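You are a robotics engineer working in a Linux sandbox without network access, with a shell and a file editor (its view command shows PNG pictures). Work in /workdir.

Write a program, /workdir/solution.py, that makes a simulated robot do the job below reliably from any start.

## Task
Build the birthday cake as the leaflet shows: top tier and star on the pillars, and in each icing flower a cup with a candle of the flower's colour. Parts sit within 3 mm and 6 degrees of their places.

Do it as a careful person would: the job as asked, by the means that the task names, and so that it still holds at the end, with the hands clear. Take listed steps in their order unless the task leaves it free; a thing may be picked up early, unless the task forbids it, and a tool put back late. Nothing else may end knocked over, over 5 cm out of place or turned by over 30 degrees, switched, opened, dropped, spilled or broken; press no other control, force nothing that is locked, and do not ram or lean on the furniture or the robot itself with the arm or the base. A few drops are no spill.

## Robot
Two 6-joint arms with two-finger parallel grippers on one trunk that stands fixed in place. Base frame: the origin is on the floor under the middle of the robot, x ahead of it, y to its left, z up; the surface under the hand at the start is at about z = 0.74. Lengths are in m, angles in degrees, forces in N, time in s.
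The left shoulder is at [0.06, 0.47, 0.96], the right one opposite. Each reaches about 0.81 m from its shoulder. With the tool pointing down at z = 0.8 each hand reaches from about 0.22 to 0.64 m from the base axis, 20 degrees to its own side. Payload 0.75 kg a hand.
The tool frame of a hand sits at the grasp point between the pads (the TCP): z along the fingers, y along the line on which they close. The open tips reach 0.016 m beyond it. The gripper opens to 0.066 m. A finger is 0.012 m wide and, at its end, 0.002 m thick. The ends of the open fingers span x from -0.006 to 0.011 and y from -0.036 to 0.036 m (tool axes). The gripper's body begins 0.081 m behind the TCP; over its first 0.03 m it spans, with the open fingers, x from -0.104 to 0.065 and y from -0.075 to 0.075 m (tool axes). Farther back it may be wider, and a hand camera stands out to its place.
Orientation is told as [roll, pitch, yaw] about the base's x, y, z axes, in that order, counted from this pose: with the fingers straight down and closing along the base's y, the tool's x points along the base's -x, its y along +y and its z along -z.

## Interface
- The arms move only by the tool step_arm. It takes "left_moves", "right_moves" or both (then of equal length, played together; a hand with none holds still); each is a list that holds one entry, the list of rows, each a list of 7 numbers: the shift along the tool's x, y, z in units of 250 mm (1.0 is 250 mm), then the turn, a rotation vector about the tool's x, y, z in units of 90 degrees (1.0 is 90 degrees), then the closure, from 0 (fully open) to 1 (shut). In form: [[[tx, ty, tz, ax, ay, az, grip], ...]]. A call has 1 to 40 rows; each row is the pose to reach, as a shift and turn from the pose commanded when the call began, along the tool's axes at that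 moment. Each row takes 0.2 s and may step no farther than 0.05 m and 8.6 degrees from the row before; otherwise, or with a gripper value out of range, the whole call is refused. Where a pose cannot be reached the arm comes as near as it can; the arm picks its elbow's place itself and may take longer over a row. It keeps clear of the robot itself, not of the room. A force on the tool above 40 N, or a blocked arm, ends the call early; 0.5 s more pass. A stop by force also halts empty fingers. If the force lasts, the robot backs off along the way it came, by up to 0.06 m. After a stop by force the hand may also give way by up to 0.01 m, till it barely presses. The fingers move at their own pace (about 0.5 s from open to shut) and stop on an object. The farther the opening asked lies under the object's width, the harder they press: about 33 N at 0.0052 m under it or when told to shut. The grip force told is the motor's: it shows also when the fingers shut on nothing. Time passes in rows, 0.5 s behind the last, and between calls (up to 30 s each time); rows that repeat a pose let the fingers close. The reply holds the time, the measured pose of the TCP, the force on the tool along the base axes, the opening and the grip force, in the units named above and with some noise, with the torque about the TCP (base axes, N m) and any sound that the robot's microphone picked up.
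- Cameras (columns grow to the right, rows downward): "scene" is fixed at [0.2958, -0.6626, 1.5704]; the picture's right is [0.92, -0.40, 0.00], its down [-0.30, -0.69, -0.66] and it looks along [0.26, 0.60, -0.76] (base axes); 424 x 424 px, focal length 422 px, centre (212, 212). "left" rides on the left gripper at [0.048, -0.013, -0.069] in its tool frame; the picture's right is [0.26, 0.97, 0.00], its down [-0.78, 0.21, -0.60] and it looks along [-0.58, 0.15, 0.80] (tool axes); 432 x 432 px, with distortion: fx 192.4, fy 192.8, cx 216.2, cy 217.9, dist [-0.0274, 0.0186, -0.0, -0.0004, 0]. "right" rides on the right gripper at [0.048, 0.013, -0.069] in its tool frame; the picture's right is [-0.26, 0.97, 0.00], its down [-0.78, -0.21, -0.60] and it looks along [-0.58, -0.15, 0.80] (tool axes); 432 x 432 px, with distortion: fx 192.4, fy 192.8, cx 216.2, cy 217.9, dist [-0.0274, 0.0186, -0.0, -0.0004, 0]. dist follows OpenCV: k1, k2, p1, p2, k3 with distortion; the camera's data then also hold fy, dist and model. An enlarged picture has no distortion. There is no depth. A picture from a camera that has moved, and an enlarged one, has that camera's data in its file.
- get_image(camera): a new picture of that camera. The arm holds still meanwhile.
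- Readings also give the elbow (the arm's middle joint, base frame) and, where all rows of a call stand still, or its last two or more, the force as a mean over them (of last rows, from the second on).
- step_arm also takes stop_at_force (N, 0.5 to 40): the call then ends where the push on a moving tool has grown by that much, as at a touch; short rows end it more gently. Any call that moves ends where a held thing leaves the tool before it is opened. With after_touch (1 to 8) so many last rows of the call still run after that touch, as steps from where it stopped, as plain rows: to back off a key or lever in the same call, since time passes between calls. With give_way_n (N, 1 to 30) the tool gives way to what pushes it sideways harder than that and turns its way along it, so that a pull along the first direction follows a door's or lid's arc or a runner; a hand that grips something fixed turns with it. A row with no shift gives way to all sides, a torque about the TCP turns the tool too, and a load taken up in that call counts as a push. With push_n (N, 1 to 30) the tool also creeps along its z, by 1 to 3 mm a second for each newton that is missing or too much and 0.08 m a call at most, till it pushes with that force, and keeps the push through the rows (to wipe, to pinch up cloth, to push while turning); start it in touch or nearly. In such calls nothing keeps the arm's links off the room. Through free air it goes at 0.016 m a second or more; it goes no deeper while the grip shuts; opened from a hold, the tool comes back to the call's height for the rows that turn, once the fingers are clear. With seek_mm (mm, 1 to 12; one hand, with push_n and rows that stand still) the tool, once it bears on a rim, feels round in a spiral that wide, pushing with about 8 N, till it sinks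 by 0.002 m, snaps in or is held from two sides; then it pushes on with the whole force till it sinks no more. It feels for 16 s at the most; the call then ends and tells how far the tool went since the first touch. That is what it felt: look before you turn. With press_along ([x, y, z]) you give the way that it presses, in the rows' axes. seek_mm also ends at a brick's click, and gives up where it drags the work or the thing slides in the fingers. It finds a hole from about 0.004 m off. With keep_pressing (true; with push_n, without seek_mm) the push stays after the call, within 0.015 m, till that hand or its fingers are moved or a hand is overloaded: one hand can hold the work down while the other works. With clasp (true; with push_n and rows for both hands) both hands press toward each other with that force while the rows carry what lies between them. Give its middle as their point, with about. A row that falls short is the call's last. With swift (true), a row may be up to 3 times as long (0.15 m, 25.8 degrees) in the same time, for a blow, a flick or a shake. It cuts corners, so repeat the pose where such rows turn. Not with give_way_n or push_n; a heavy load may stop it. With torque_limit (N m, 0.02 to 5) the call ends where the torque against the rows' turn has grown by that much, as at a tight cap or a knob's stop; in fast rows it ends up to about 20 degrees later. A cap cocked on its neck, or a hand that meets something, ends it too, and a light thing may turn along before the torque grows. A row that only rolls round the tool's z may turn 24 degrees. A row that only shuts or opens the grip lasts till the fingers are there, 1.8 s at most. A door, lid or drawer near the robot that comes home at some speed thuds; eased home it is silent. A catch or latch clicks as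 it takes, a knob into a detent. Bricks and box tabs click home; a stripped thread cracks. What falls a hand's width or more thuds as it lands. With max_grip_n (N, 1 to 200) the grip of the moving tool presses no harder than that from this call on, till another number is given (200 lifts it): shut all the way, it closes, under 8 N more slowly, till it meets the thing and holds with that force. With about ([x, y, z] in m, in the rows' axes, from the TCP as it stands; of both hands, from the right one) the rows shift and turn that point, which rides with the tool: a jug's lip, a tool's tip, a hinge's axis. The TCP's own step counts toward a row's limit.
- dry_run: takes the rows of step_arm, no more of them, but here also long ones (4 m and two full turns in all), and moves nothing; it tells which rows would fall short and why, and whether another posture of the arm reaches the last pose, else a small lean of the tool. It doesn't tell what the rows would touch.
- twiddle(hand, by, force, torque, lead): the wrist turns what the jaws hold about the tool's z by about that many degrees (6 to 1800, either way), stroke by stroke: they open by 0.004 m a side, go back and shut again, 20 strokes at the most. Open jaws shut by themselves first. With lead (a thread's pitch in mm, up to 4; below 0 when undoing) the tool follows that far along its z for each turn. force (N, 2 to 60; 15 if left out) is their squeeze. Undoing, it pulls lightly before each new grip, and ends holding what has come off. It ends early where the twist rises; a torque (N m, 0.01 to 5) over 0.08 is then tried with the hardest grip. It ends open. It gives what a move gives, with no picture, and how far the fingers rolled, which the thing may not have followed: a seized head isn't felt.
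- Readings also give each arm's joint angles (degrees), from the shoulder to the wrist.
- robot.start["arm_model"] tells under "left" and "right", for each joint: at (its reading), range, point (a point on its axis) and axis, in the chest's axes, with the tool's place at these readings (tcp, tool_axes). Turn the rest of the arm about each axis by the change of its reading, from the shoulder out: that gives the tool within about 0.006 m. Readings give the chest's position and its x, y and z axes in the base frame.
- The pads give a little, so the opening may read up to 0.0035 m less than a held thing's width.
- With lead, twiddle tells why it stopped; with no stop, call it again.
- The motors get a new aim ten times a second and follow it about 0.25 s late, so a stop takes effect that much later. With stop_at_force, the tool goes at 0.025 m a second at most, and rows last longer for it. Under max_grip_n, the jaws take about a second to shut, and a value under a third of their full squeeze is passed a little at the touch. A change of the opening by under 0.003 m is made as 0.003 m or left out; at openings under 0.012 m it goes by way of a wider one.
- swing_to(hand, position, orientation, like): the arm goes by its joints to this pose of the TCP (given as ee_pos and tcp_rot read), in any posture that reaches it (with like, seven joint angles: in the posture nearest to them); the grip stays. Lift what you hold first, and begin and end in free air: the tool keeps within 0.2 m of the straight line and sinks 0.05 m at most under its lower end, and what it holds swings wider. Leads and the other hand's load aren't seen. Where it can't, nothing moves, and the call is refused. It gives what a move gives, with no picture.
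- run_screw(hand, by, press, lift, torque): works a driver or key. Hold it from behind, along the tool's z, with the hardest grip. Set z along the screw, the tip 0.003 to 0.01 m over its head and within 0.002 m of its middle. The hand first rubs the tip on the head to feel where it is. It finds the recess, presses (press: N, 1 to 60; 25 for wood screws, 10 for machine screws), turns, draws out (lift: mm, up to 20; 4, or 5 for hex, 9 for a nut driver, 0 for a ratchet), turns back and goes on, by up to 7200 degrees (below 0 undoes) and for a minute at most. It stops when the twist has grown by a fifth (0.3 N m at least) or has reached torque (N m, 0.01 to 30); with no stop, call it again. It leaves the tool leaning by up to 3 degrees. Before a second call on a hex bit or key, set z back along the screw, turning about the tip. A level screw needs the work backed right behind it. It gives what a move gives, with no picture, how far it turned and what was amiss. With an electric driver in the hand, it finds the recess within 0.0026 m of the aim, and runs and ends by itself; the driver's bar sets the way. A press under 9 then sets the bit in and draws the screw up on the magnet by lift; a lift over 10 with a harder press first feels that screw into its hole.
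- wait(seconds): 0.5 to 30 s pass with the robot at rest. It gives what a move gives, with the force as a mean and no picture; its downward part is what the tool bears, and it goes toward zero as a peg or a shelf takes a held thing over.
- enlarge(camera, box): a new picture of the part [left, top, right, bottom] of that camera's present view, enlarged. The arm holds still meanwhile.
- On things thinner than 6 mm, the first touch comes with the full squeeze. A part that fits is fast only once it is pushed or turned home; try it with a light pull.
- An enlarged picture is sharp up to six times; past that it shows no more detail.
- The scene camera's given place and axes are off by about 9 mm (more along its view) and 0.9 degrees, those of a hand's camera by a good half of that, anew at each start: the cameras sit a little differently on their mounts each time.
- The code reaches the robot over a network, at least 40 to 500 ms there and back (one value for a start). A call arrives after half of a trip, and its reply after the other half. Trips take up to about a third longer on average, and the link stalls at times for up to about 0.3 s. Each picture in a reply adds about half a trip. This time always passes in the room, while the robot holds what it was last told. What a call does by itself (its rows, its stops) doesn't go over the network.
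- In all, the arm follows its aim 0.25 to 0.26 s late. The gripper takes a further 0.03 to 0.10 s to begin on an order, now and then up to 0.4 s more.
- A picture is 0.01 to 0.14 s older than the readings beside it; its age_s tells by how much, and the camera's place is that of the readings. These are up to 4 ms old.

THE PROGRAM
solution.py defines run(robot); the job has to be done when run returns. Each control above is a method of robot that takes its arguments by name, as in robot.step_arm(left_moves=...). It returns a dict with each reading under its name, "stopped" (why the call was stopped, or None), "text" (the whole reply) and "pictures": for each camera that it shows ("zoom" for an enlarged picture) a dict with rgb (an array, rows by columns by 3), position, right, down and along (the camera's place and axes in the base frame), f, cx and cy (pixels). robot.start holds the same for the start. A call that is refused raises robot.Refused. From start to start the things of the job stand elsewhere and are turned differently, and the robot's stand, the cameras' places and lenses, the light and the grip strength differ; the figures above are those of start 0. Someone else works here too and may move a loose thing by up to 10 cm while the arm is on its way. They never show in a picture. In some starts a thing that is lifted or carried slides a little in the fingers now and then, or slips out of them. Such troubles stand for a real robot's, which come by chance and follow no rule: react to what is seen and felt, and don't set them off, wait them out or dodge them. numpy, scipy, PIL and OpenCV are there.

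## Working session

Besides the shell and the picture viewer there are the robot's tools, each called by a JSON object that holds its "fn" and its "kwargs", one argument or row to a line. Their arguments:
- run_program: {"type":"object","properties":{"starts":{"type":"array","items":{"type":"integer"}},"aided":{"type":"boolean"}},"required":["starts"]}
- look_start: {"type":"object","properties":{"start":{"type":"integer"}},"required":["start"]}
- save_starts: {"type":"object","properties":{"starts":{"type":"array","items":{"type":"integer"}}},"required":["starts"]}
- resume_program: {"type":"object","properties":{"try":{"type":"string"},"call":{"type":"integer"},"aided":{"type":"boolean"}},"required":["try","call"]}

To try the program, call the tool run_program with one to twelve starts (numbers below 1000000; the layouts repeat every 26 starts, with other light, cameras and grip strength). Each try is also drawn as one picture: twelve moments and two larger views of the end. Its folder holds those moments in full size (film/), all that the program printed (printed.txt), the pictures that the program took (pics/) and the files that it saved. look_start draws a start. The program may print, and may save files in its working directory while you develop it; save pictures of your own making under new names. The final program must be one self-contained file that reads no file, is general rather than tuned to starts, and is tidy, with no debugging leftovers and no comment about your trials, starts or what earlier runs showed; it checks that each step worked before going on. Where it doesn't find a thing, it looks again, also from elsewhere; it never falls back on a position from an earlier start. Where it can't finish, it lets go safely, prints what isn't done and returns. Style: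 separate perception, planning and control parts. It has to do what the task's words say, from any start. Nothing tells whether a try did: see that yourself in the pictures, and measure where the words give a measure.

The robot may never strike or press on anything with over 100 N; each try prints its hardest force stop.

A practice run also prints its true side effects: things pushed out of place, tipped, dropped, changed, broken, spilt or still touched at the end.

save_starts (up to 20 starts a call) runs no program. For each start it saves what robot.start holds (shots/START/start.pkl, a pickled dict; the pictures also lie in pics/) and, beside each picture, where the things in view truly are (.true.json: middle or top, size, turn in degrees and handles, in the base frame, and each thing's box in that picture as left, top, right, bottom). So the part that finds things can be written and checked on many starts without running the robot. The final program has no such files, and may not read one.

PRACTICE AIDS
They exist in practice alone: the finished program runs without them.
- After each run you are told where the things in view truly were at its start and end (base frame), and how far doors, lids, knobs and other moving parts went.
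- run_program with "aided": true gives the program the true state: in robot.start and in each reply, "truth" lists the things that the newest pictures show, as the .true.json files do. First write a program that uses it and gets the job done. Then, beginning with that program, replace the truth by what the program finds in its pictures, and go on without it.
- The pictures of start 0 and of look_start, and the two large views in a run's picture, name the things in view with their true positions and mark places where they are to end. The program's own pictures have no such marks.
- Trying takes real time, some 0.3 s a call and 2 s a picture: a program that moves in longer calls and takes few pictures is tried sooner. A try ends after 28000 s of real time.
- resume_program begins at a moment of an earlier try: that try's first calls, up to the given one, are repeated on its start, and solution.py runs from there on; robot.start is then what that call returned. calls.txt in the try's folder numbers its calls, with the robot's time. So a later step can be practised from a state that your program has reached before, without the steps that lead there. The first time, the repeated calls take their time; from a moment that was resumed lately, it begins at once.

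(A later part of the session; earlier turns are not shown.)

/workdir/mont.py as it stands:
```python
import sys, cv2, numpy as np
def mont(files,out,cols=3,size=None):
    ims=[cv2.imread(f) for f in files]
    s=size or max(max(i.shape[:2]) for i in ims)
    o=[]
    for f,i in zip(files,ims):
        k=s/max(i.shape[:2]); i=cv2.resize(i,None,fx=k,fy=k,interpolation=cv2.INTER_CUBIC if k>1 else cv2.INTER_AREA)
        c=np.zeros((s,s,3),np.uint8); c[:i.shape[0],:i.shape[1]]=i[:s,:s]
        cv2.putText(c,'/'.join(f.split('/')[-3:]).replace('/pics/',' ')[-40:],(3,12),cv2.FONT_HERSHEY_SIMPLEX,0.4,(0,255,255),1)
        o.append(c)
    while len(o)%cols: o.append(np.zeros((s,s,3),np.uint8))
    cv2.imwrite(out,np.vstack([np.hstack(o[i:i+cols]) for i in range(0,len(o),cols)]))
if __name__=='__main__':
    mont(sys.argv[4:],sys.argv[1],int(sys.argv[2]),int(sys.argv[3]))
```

View /tmp/a.png

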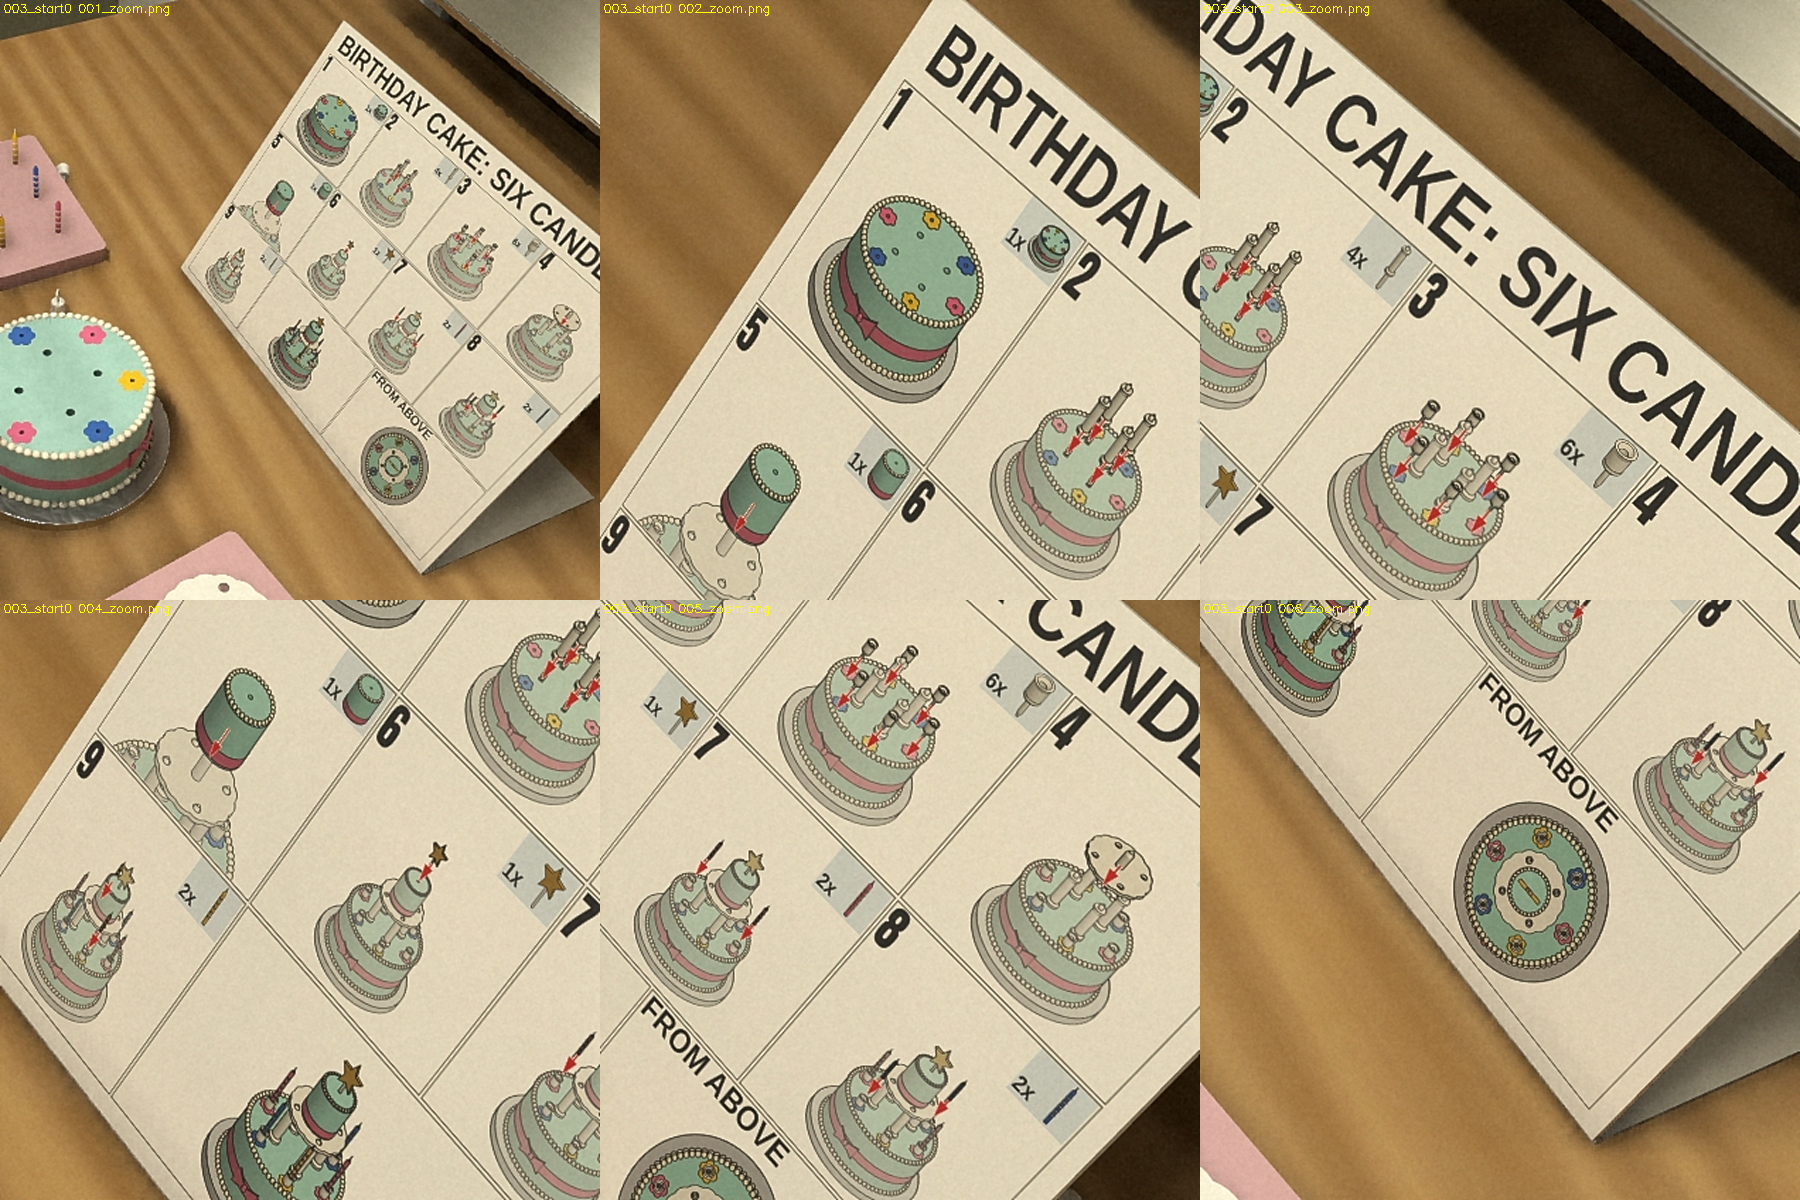

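View /tmp/b.png

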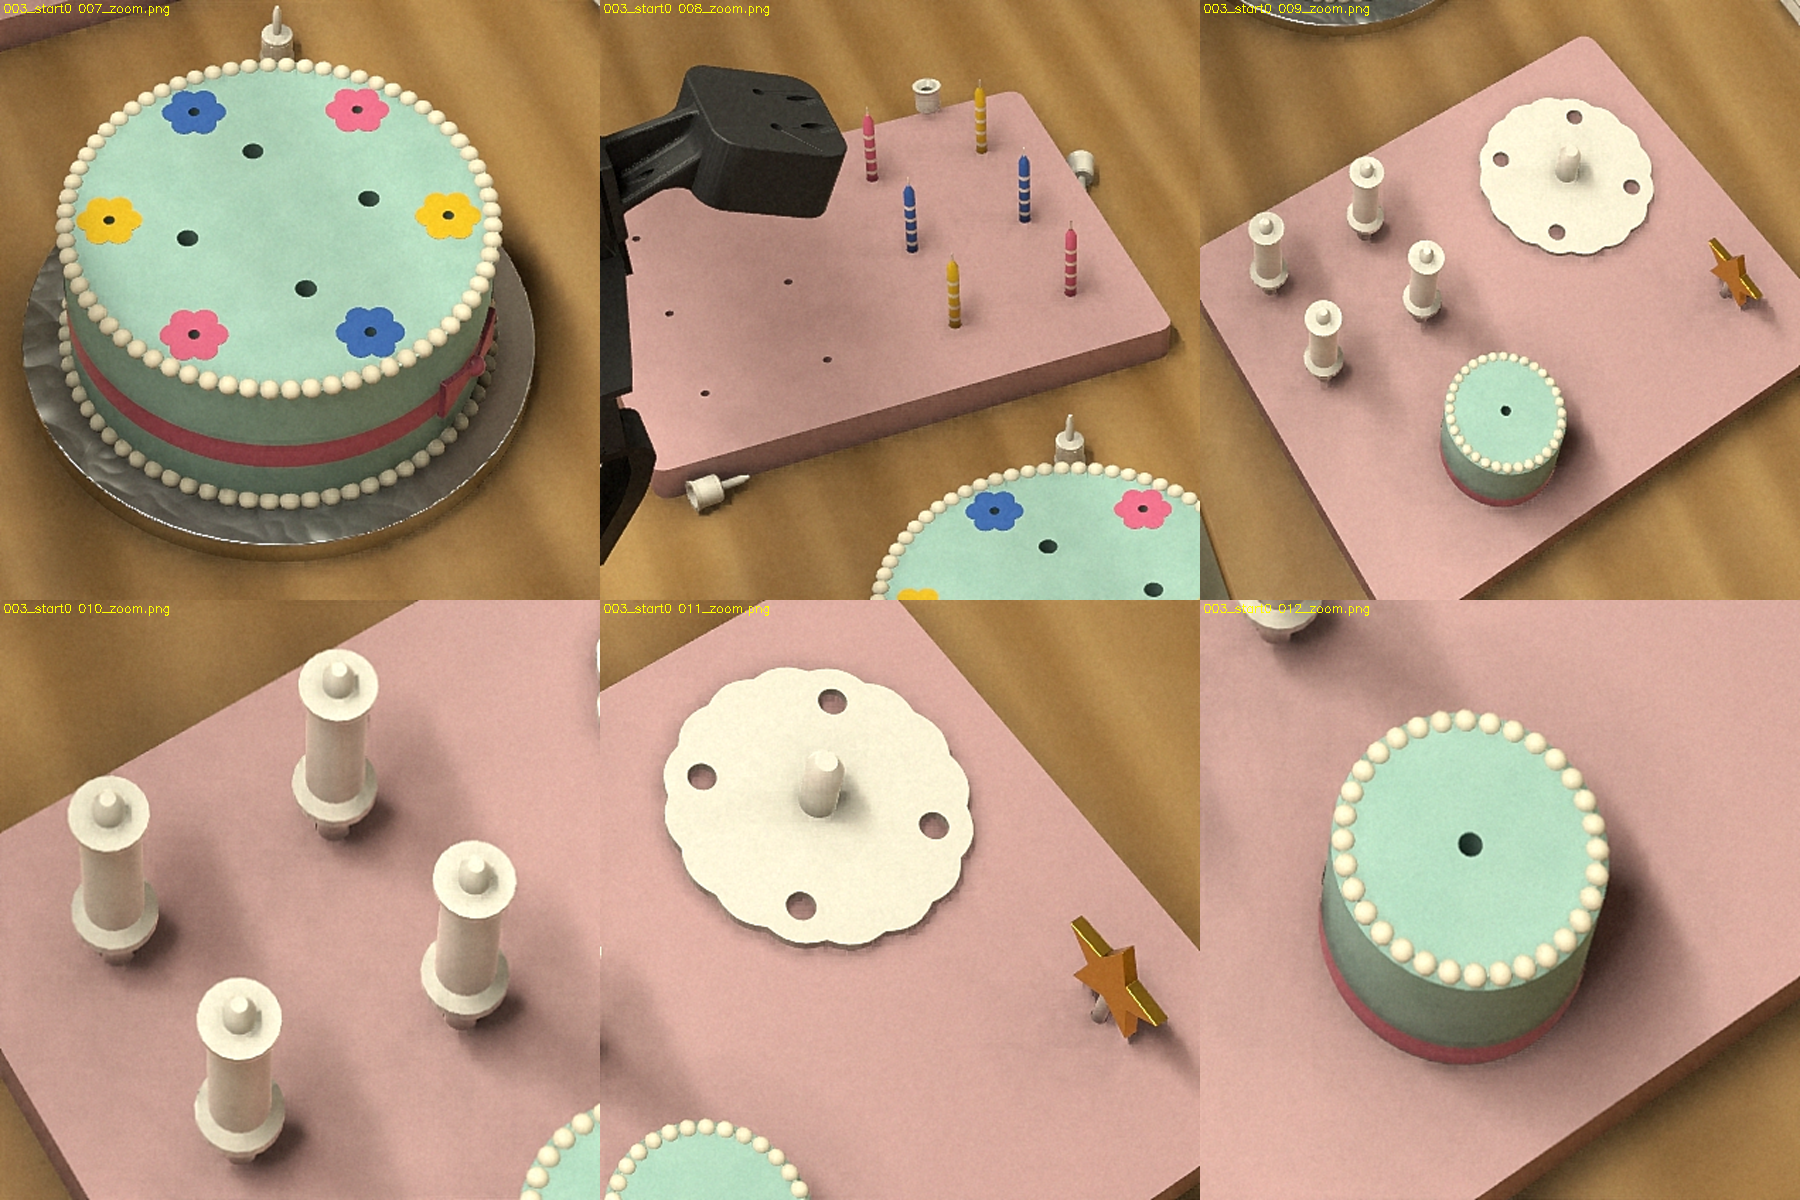

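```bash
cd /workdir; python3 mont.py /tmp/a.png 4 480 $(for i in 0 1 2 3 4 5 6 7 8 9 10 11; do echo shots/$i/pics/000_scene.png; done); python3 mont.py /tmp/b.png 4 480 $(for i in 12 13 14 15 16 17 18 19 20 21 22 23 24 25; do echo shots/$i/pics/000_scene.png; done)
python3 - <<'E'
import json
for s in range(26):
    T=json.load(open(f'shots/{s}/pics/000_scene.true.json'))['things']
    print('---',s,len(T))
    print('  ',' | '.join(f"{t['name'].split()[0][:3]}{t['name'].split()[-1][:3]} {t['centre'][0]:.3f} {t['centre'][1]:.3f} {t['centre'][2]:.3f} y{t['yaw']:.0f} t{t['tilt']}" for t in T if 'cup' in t['name'] or 'cake' in t['name'] or 'plate' in t['name']))
E
```

```text
--- 0 16
   icecak 0.540 -0.067 0.781 y39 t0 | seppla 0.579 -0.311 0.774 y-81 t0 | cancup 0.376 0.154 0.747 y164 t88 | cancup 0.605 0.090 0.755 y145 t180 | cancup 0.631 0.363 0.759 y-16 t6 | cancup 0.425 0.390 0.747 y-64 t86
--- 1 16
   icecak 0.509 0.029 0.781 y60 t0 | seppla 0.558 -0.232 0.774 y-83 t0 | cancup 0.361 0.169 0.747 y-20 t86 | cancup 0.419 0.209 0.747 y177 t86 | cancup 0.540 0.159 0.747 y178 t88 | cancup 0.338 0.345 0.747 y1 t85 | cancup 0.330 0.391 0.747 y22 t86
--- 2 16
   icecak 0.392 -0.100 0.781 y116 t0 | seppla 0.550 -0.337 0.774 y-87 t0 | cancup 0.528 0.133 0.747 y82 t86 | cancup 0.392 0.369 0.747 y-99 t86 | cancup 0.412 0.128 0.747 y94 t86 | cancup 0.287 0.195 0.747 y-165 t86
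--- 3 16
   icecak 0.432 -0.003 0.781 y112 t0 | seppla 0.502 -0.272 0.774 y-79 t0 | cancup 0.285 0.338 0.747 y-138 t88 | cancup 0.345 0.300 0.759 y-90 t0 | cancup 0.655 0.241 0.747 y118 t86 | cancup 0.490 0.165 0.747 y116 t86 | cancup 0.381 0.469 0.755 y31 t180
--- 4 16
   icecak 0.587 -0.216 0.781 y94 t0 | seppla 0.628 -0.438 0.774 y-90 t0 | cancup 0.346 0.255 0.755 y-125 t180 | cancup 0.378 0.044 0.747 y135 t86 | cancup 0.712 0.262 0.747 y-25 t86 | cancup 0.509 0.330 0.747 y20 t86
--- 5 16
   icecak 0.394 0.020 0.781 y62 t0 | seppla 0.445 -0.231 0.774 y-87 t0 | cancup 0.615 0.409 0.747 y-61 t86 | cancup 0.221 0.505 0.747 y-160 t86 | cancup 0.356 0.472 0.747 y-88 t88 | cancup 0.553 0.308 0.747 y117 t86
--- 6 16
   icecak 0.410 -0.115 0.781 y-147 t0 | seppla 0.556 -0.367 0.774 y-92 t0 | cancup 0.592 0.126 0.747 y162 t86 | cancup 0.279 0.135 0.747 y25 t86 | cancup 0.278 0.188 0.747 y107 t86 | cancup 0.441 0.027 0.755 y-65 t180
--- 7 16
   icecak 0.566 -0.051 0.781 y36 t0 | seppla 0.588 -0.296 0.774 y-91 t0 | cancup 0.456 0.370 0.747 y100 t86 | cancup 0.390 0.128 0.747 y173 t86 | cancup 0.386 0.338 0.747 y-175 t88 | cancup 0.705 0.183 0.747 y165 t86
--- 8 16
   icecak 0.519 -0.079 0.781 y180 t0 | seppla 0.588 -0.285 0.774 y-84 t0 | cancup 0.395 0.250 0.759 y-102 t0 | cancup 0.664 0.276 0.747 y-143 t88 | cancup 0.324 0.157 0.747 y109 t86 | cancup 0.478 0.117 0.747 y-96 t86
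--- 9 16
   icecak 0.588 -0.034 0.781 y179 t0 | seppla 0.698 -0.326 0.774 y-94 t0 | cancup 0.436 0.124 0.747 y-161 t86 | cancup 0.413 0.139 0.755 y73 t180 | cancup 0.407 0.289 0.755 y71 t180 | cancup 0.560 0.250 0.759 y-90 t0 | cancup 0.391 0.282 0.747 y54 t85
--- 10 16
   icecak 0.385 -0.064 0.781 y-3 t0 | seppla 0.497 -0.366 0.774 y-102 t0 | cancup 0.257 0.233 0.747 y-84 t86 | cancup 0.602 0.176 0.747 y151 t88 | cancup 0.291 0.135 0.747 y-14 t86 | cancup 0.625 0.148 0.747 y-85 t88
--- 11 16
   icecak 0.433 -0.115 0.781 y-7 t0 | seppla 0.475 -0.327 0.774 y-88 t0 | cancup 0.274 0.170 0.747 y94 t86 | cancup 0.283 0.269 0.747 y-144 t88 | cancup 0.286 0.207 0.747 y-165 t88 | cancup 0.483 0.369 0.747 y94 t86
--- 12 16
   icecak 0.558 -0.002 0.781 y111 t0 | seppla 0.571 -0.292 0.774 y-71 t0 | cancup 0.721 0.393 0.747 y-161 t86 | cancup 0.537 0.416 0.747 y108 t86 | cancup 0.341 0.397 0.755 y-105 t180 | cancup 0.357 0.210 0.755 y73 t180
--- 13 16
   icecak 0.478 -0.045 0.781 y127 t0 | seppla 0.569 -0.307 0.774 y-86 t0 | cancup 0.514 0.083 0.755 y155 t180 | cancup 0.401 0.370 0.747 y-110 t88 | cancup 0.395 0.098 0.747 y20 t86 | cancup 0.460 0.315 0.759 y-90 t0
--- 14 16
   icecak 0.414 -0.137 0.781 y-153 t0 | seppla 0.526 -0.393 0.774 y-84 t0 | cancup 0.607 0.246 0.747 y-24 t85 | cancup 0.271 0.128 0.747 y98 t86 | cancup 0.251 0.192 0.755 y45 t180 | cancup 0.357 0.029 0.755 y57 t180 | cancup 0.396 0.083 0.747 y85 t86
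--- 15 16
   icecak 0.461 -0.070 0.781 y162 t0 | seppla 0.554 -0.299 0.774 y-92 t0 | cancup 0.407 0.107 0.747 y-36 t88 | cancup 0.345 0.250 0.759 y-90 t0 | cancup 0.617 0.199 0.747 y-83 t86 | cancup 0.601 0.372 0.747 y34 t86
--- 16 16
   icecak 0.443 -0.103 0.781 y-38 t0 | seppla 0.536 -0.373 0.774 y-83 t0 | cancup 0.562 0.017 0.747 y-165 t88 | cancup 0.244 0.173 0.755 y122 t180 | cancup 0.609 0.286 0.747 y-104 t86 | cancup 0.339 0.358 0.747 y-81 t86
--- 17 16
   icecak 0.535 -0.097 0.781 y179 t0 | seppla 0.604 -0.401 0.774 y-81 t0 | cancup 0.510 0.084 0.759 y-96 t0 | cancup 0.445 0.150 0.759 y-90 t0 | cancup 0.384 0.132 0.747 y-21 t88 | cancup 0.350 0.255 0.755 y57 t180
--- 18 16
   icecak 0.452 -0.032 0.781 y-108 t0 | seppla 0.475 -0.279 0.774 y-94 t0 | cancup 0.658 0.361 0.747 y-70 t85 | cancup 0.281 0.307 0.747 y140 t86 | cancup 0.595 0.293 0.747 y151 t86 | cancup 0.604 0.268 0.747 y22 t86
--- 19 16
   icecak 0.365 -0.113 0.781 y164 t0 | seppla 0.450 -0.401 0.774 y-68 t0 | cancup 0.244 0.091 0.747 y-137 t86 | cancup 0.518 0.083 0.747 y-75 t88 | cancup 0.590 0.265 0.755 y157 t180 | cancup 0.425 0.019 0.747 y-129 t86 | cancup 0.581 0.144 0.747 y163 t86
--- 20 16
   icecak 0.528 -0.016 0.781 y-149 t0 | seppla 0.630 -0.281 0.774 y-96 t0 | cancup 0.707 0.239 0.747 y138 t86 | cancup 0.453 0.447 0.747 y-69 t85 | cancup 0.612 0.448 0.747 y180 t86 | cancup 0.379 0.238 0.747 y165 t86
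--- 21 16
   icecak 0.406 -0.078 0.781 y54 t0 | seppla 0.469 -0.316 0.774 y-86 t0 | cancup 0.237 0.399 0.747 y20 t88 | cancup 0.430 0.433 0.747 y-30 t86 | cancup 0.446 0.131 0.747 y76 t86 | cancup 0.236 0.183 0.747 y-70 t86
--- 22 16
   icecak 0.521 0.017 0.781 y95 t0 | seppla 0.562 -0.270 0.774 y-97 t0 | cancup 0.299 0.282 0.755 y-14 t180 | cancup 0.323 0.216 0.747 y105 t86 | cancup 0.328 0.432 0.747 y-145 t86 | cancup 0.332 0.365 0.747 y109 t86
--- 23 16
   icecak 0.537 0.003 0.781 y-150 t0 | seppla 0.638 -0.253 0.774 y-89 t0 | cancup 0.685 0.367 0.747 y163 t86 | cancup 0.437 0.407 0.747 y107 t86 | cancup 0.366 0.263 0.747 y-130 t86 | cancup 0.479 0.282 0.760 y-95 t0
--- 24 16
   icecak 0.445 -0.046 0.781 y-66 t0 | seppla 0.474 -0.301 0.774 y-95 t0 | cancup 0.604 0.173 0.747 y168 t86 | cancup 0.287 0.151 0.747 y-20 t86 | cancup 0.324 0.372 0.747 y89 t88 | cancup 0.345 0.185 0.759 y48 t0
--- 25 16
   icecak 0.424 -0.076 0.781 y-76 t0 | seppla 0.492 -0.314 0.774 y-68 t0 | cancup 0.280 0.223 0.747 y170 t86 | cancup 0.345 0.250 0.759 y-90 t0 | cancup 0.602 0.285 0.747 y-6 t86 | cancup 0.410 0.315 0.759 y-90 t0 | cancup 0.595 0.152 0.747 y5 t88
```

View /tmp/a.png

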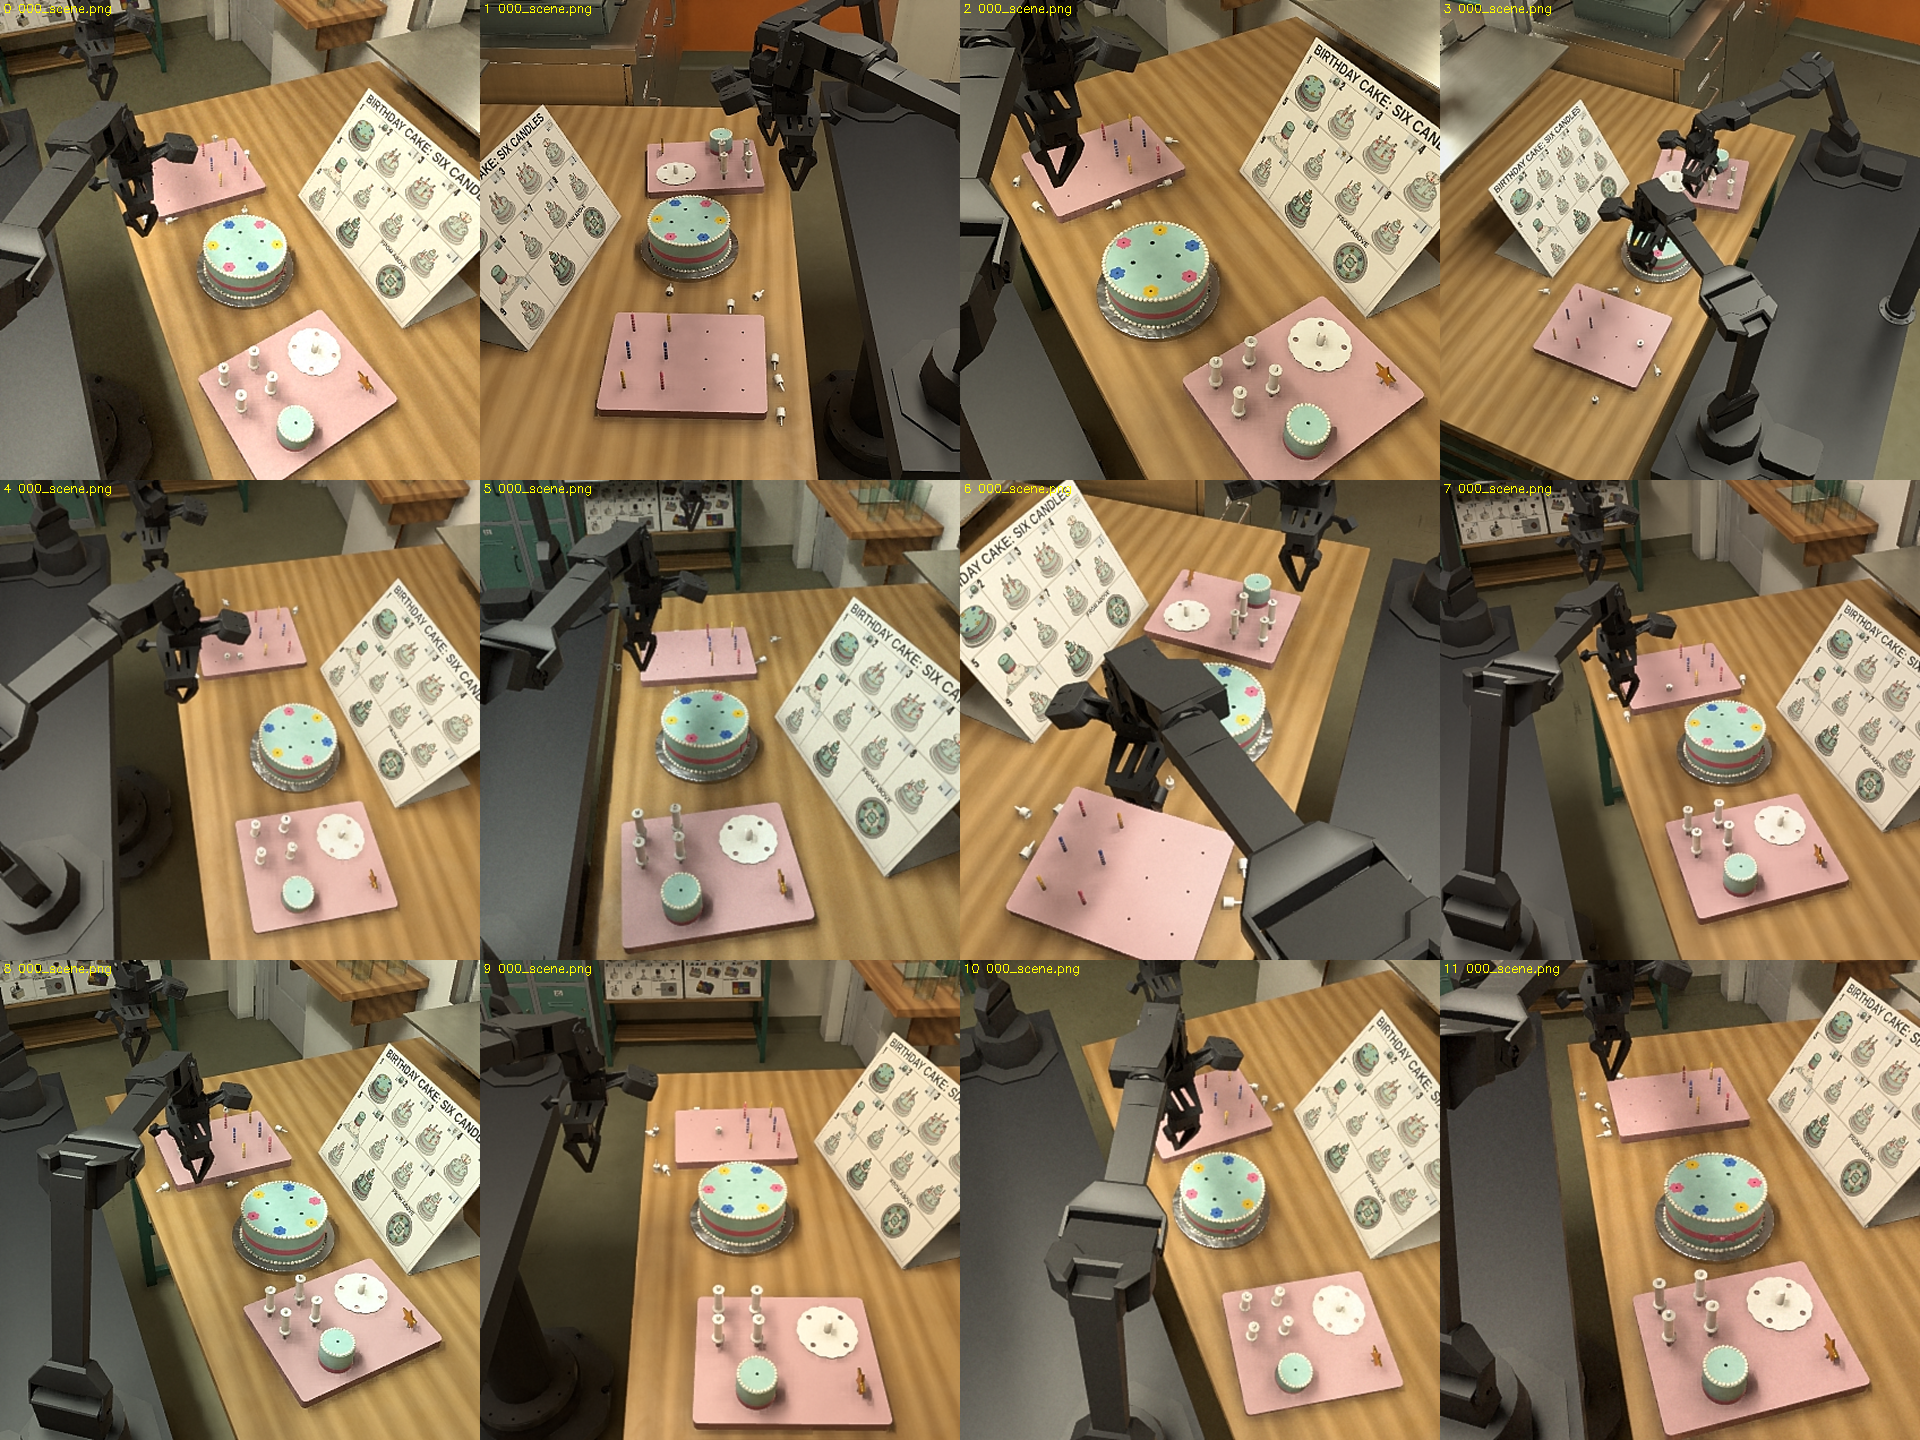

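View /tmp/b.png

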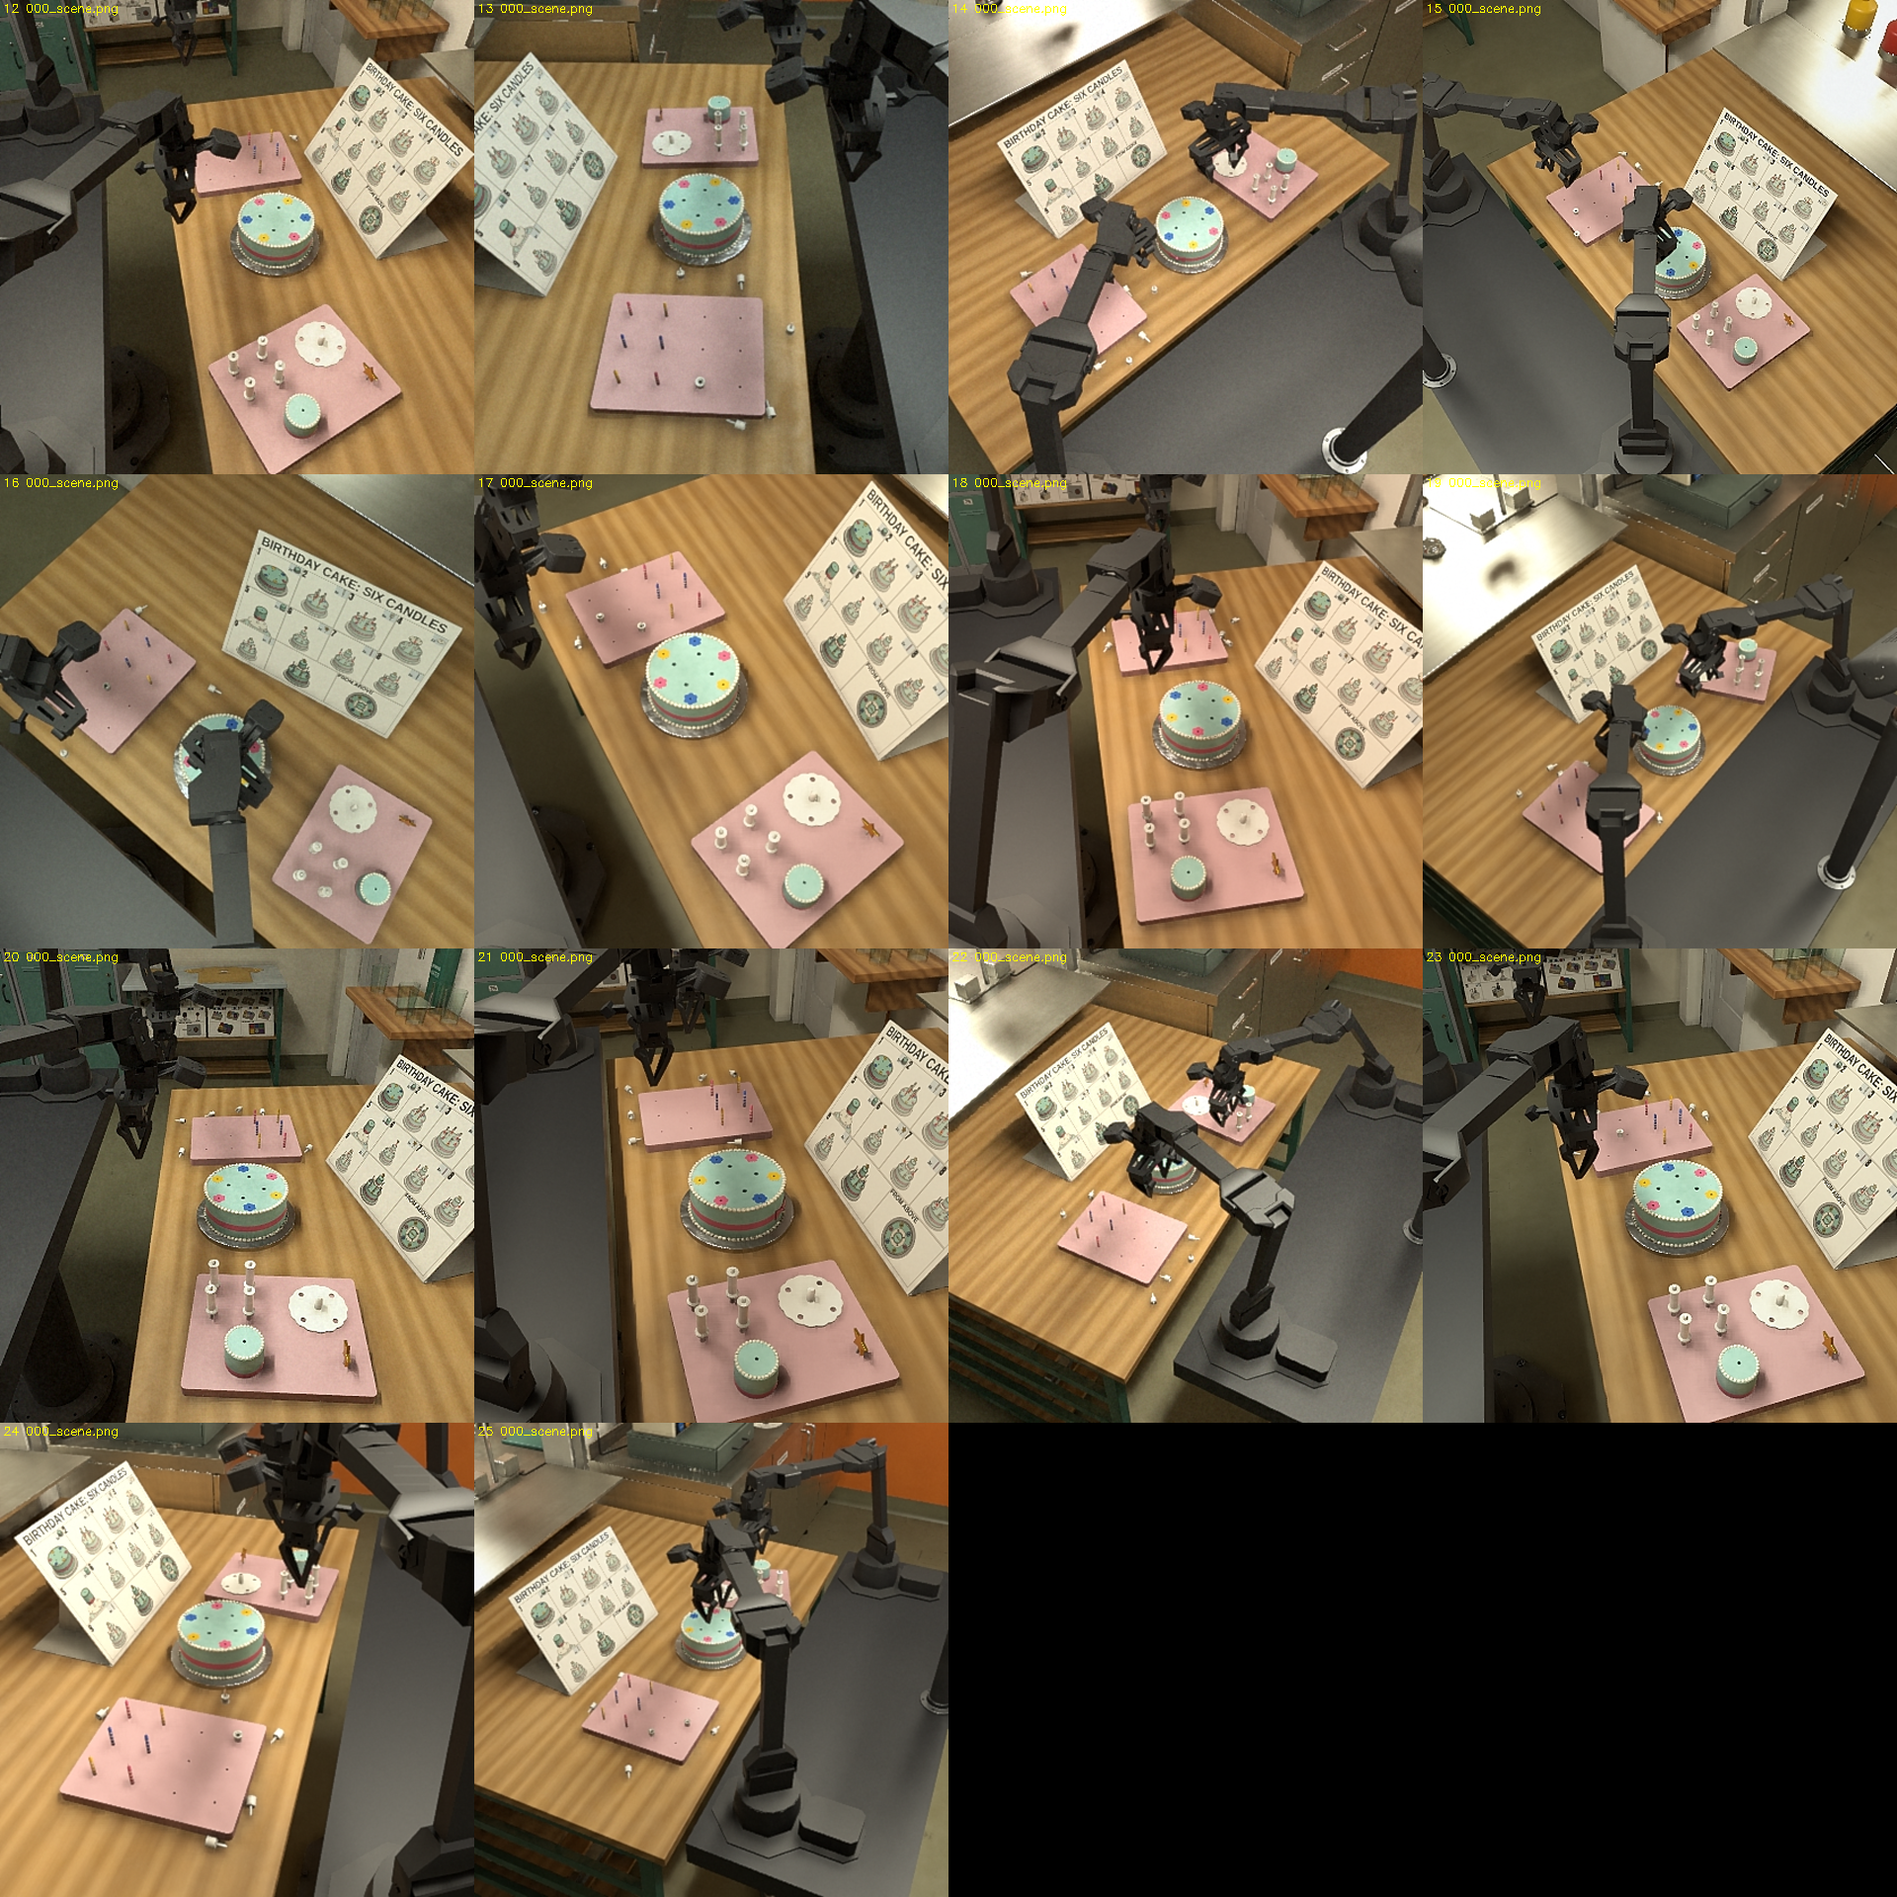

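```bash
cd /workdir; python3 - <<'E'
import json,pickle,numpy as np
np.set_printoptions(precision=3,suppress=True,linewidth=200)
from scipy.spatial.transform import Rotation as Ro
R0=np.diag([-1.,1,-1])
for s in range(26):
    d=pickle.load(open(f'shots/{s}/start.pkl','rb'))
    T=json.load(open(f'shots/{s}/pics/000_scene.true.json'))['things']
    SL=np.array(d['arm_model']['left']['point'][1])[:2];SR=np.array(d['arm_model']['right']['point'][1])[:2]
    o=f"{s:2d} sh{SL} z{d['chest position'][2]} "
    c=np.array(T[0]['centre'][:2]); o+=f"cake L{np.linalg.norm(c-SL):.2f} R{np.linalg.norm(c-SR):.2f} "
    for nm in ['cup','striped','star','plate','pillar']:
        P=np.array([t['centre'][:2] for t in T if nm in t['name']])
        if nm in('cup','striped'): o+=f"{nm} L{np.linalg.norm(P-SL,axis=1).min():.2f}-{np.linalg.norm(P-SL,axis=1).max():.2f} "
        else: o+=f"{nm} R{np.linalg.norm(P-SR,axis=1).max():.2f} "
    for h in ['left','right']:
        p=d['pictures'][h]; R=Ro.from_euler('xyz',d[h+'_tcp_rot'],degrees=True).as_matrix()@R0
        o+=f" {R.T@(p['position']-d[h+'_ee_pos'])} {R.T@p['along']} f{p['f']} {p['rgb'].shape[0]}" if h=='left' else f" {R.T@(p['position']-d[h+'_ee_pos'])} f{p['f']}"
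    p=d['pictures']['scene']; o+=f" sc{p['position']} f{p['f']} {p['rgb'].shape[0]} {'dist' in p}"
    print(o)
E
```

```text
 0 sh[0.06 0.47] z0.96 cake L0.72 R0.63 cup L0.37-0.66 striped L0.54-0.65 star R0.57 plate R0.54 pillar R0.43  [ 0.047 -0.012 -0.069] [-0.577  0.152  0.802] f192.4 432 [ 0.048  0.012 -0.068] f192.4 sc[ 0.296 -0.663  1.57 ] f422.3 424 FalseTraceback (most recent call last):
  File "<stdin>", line 14, in <module>
ValueError: operands could not be broadcast together with shapes (0,) (2,) 
```

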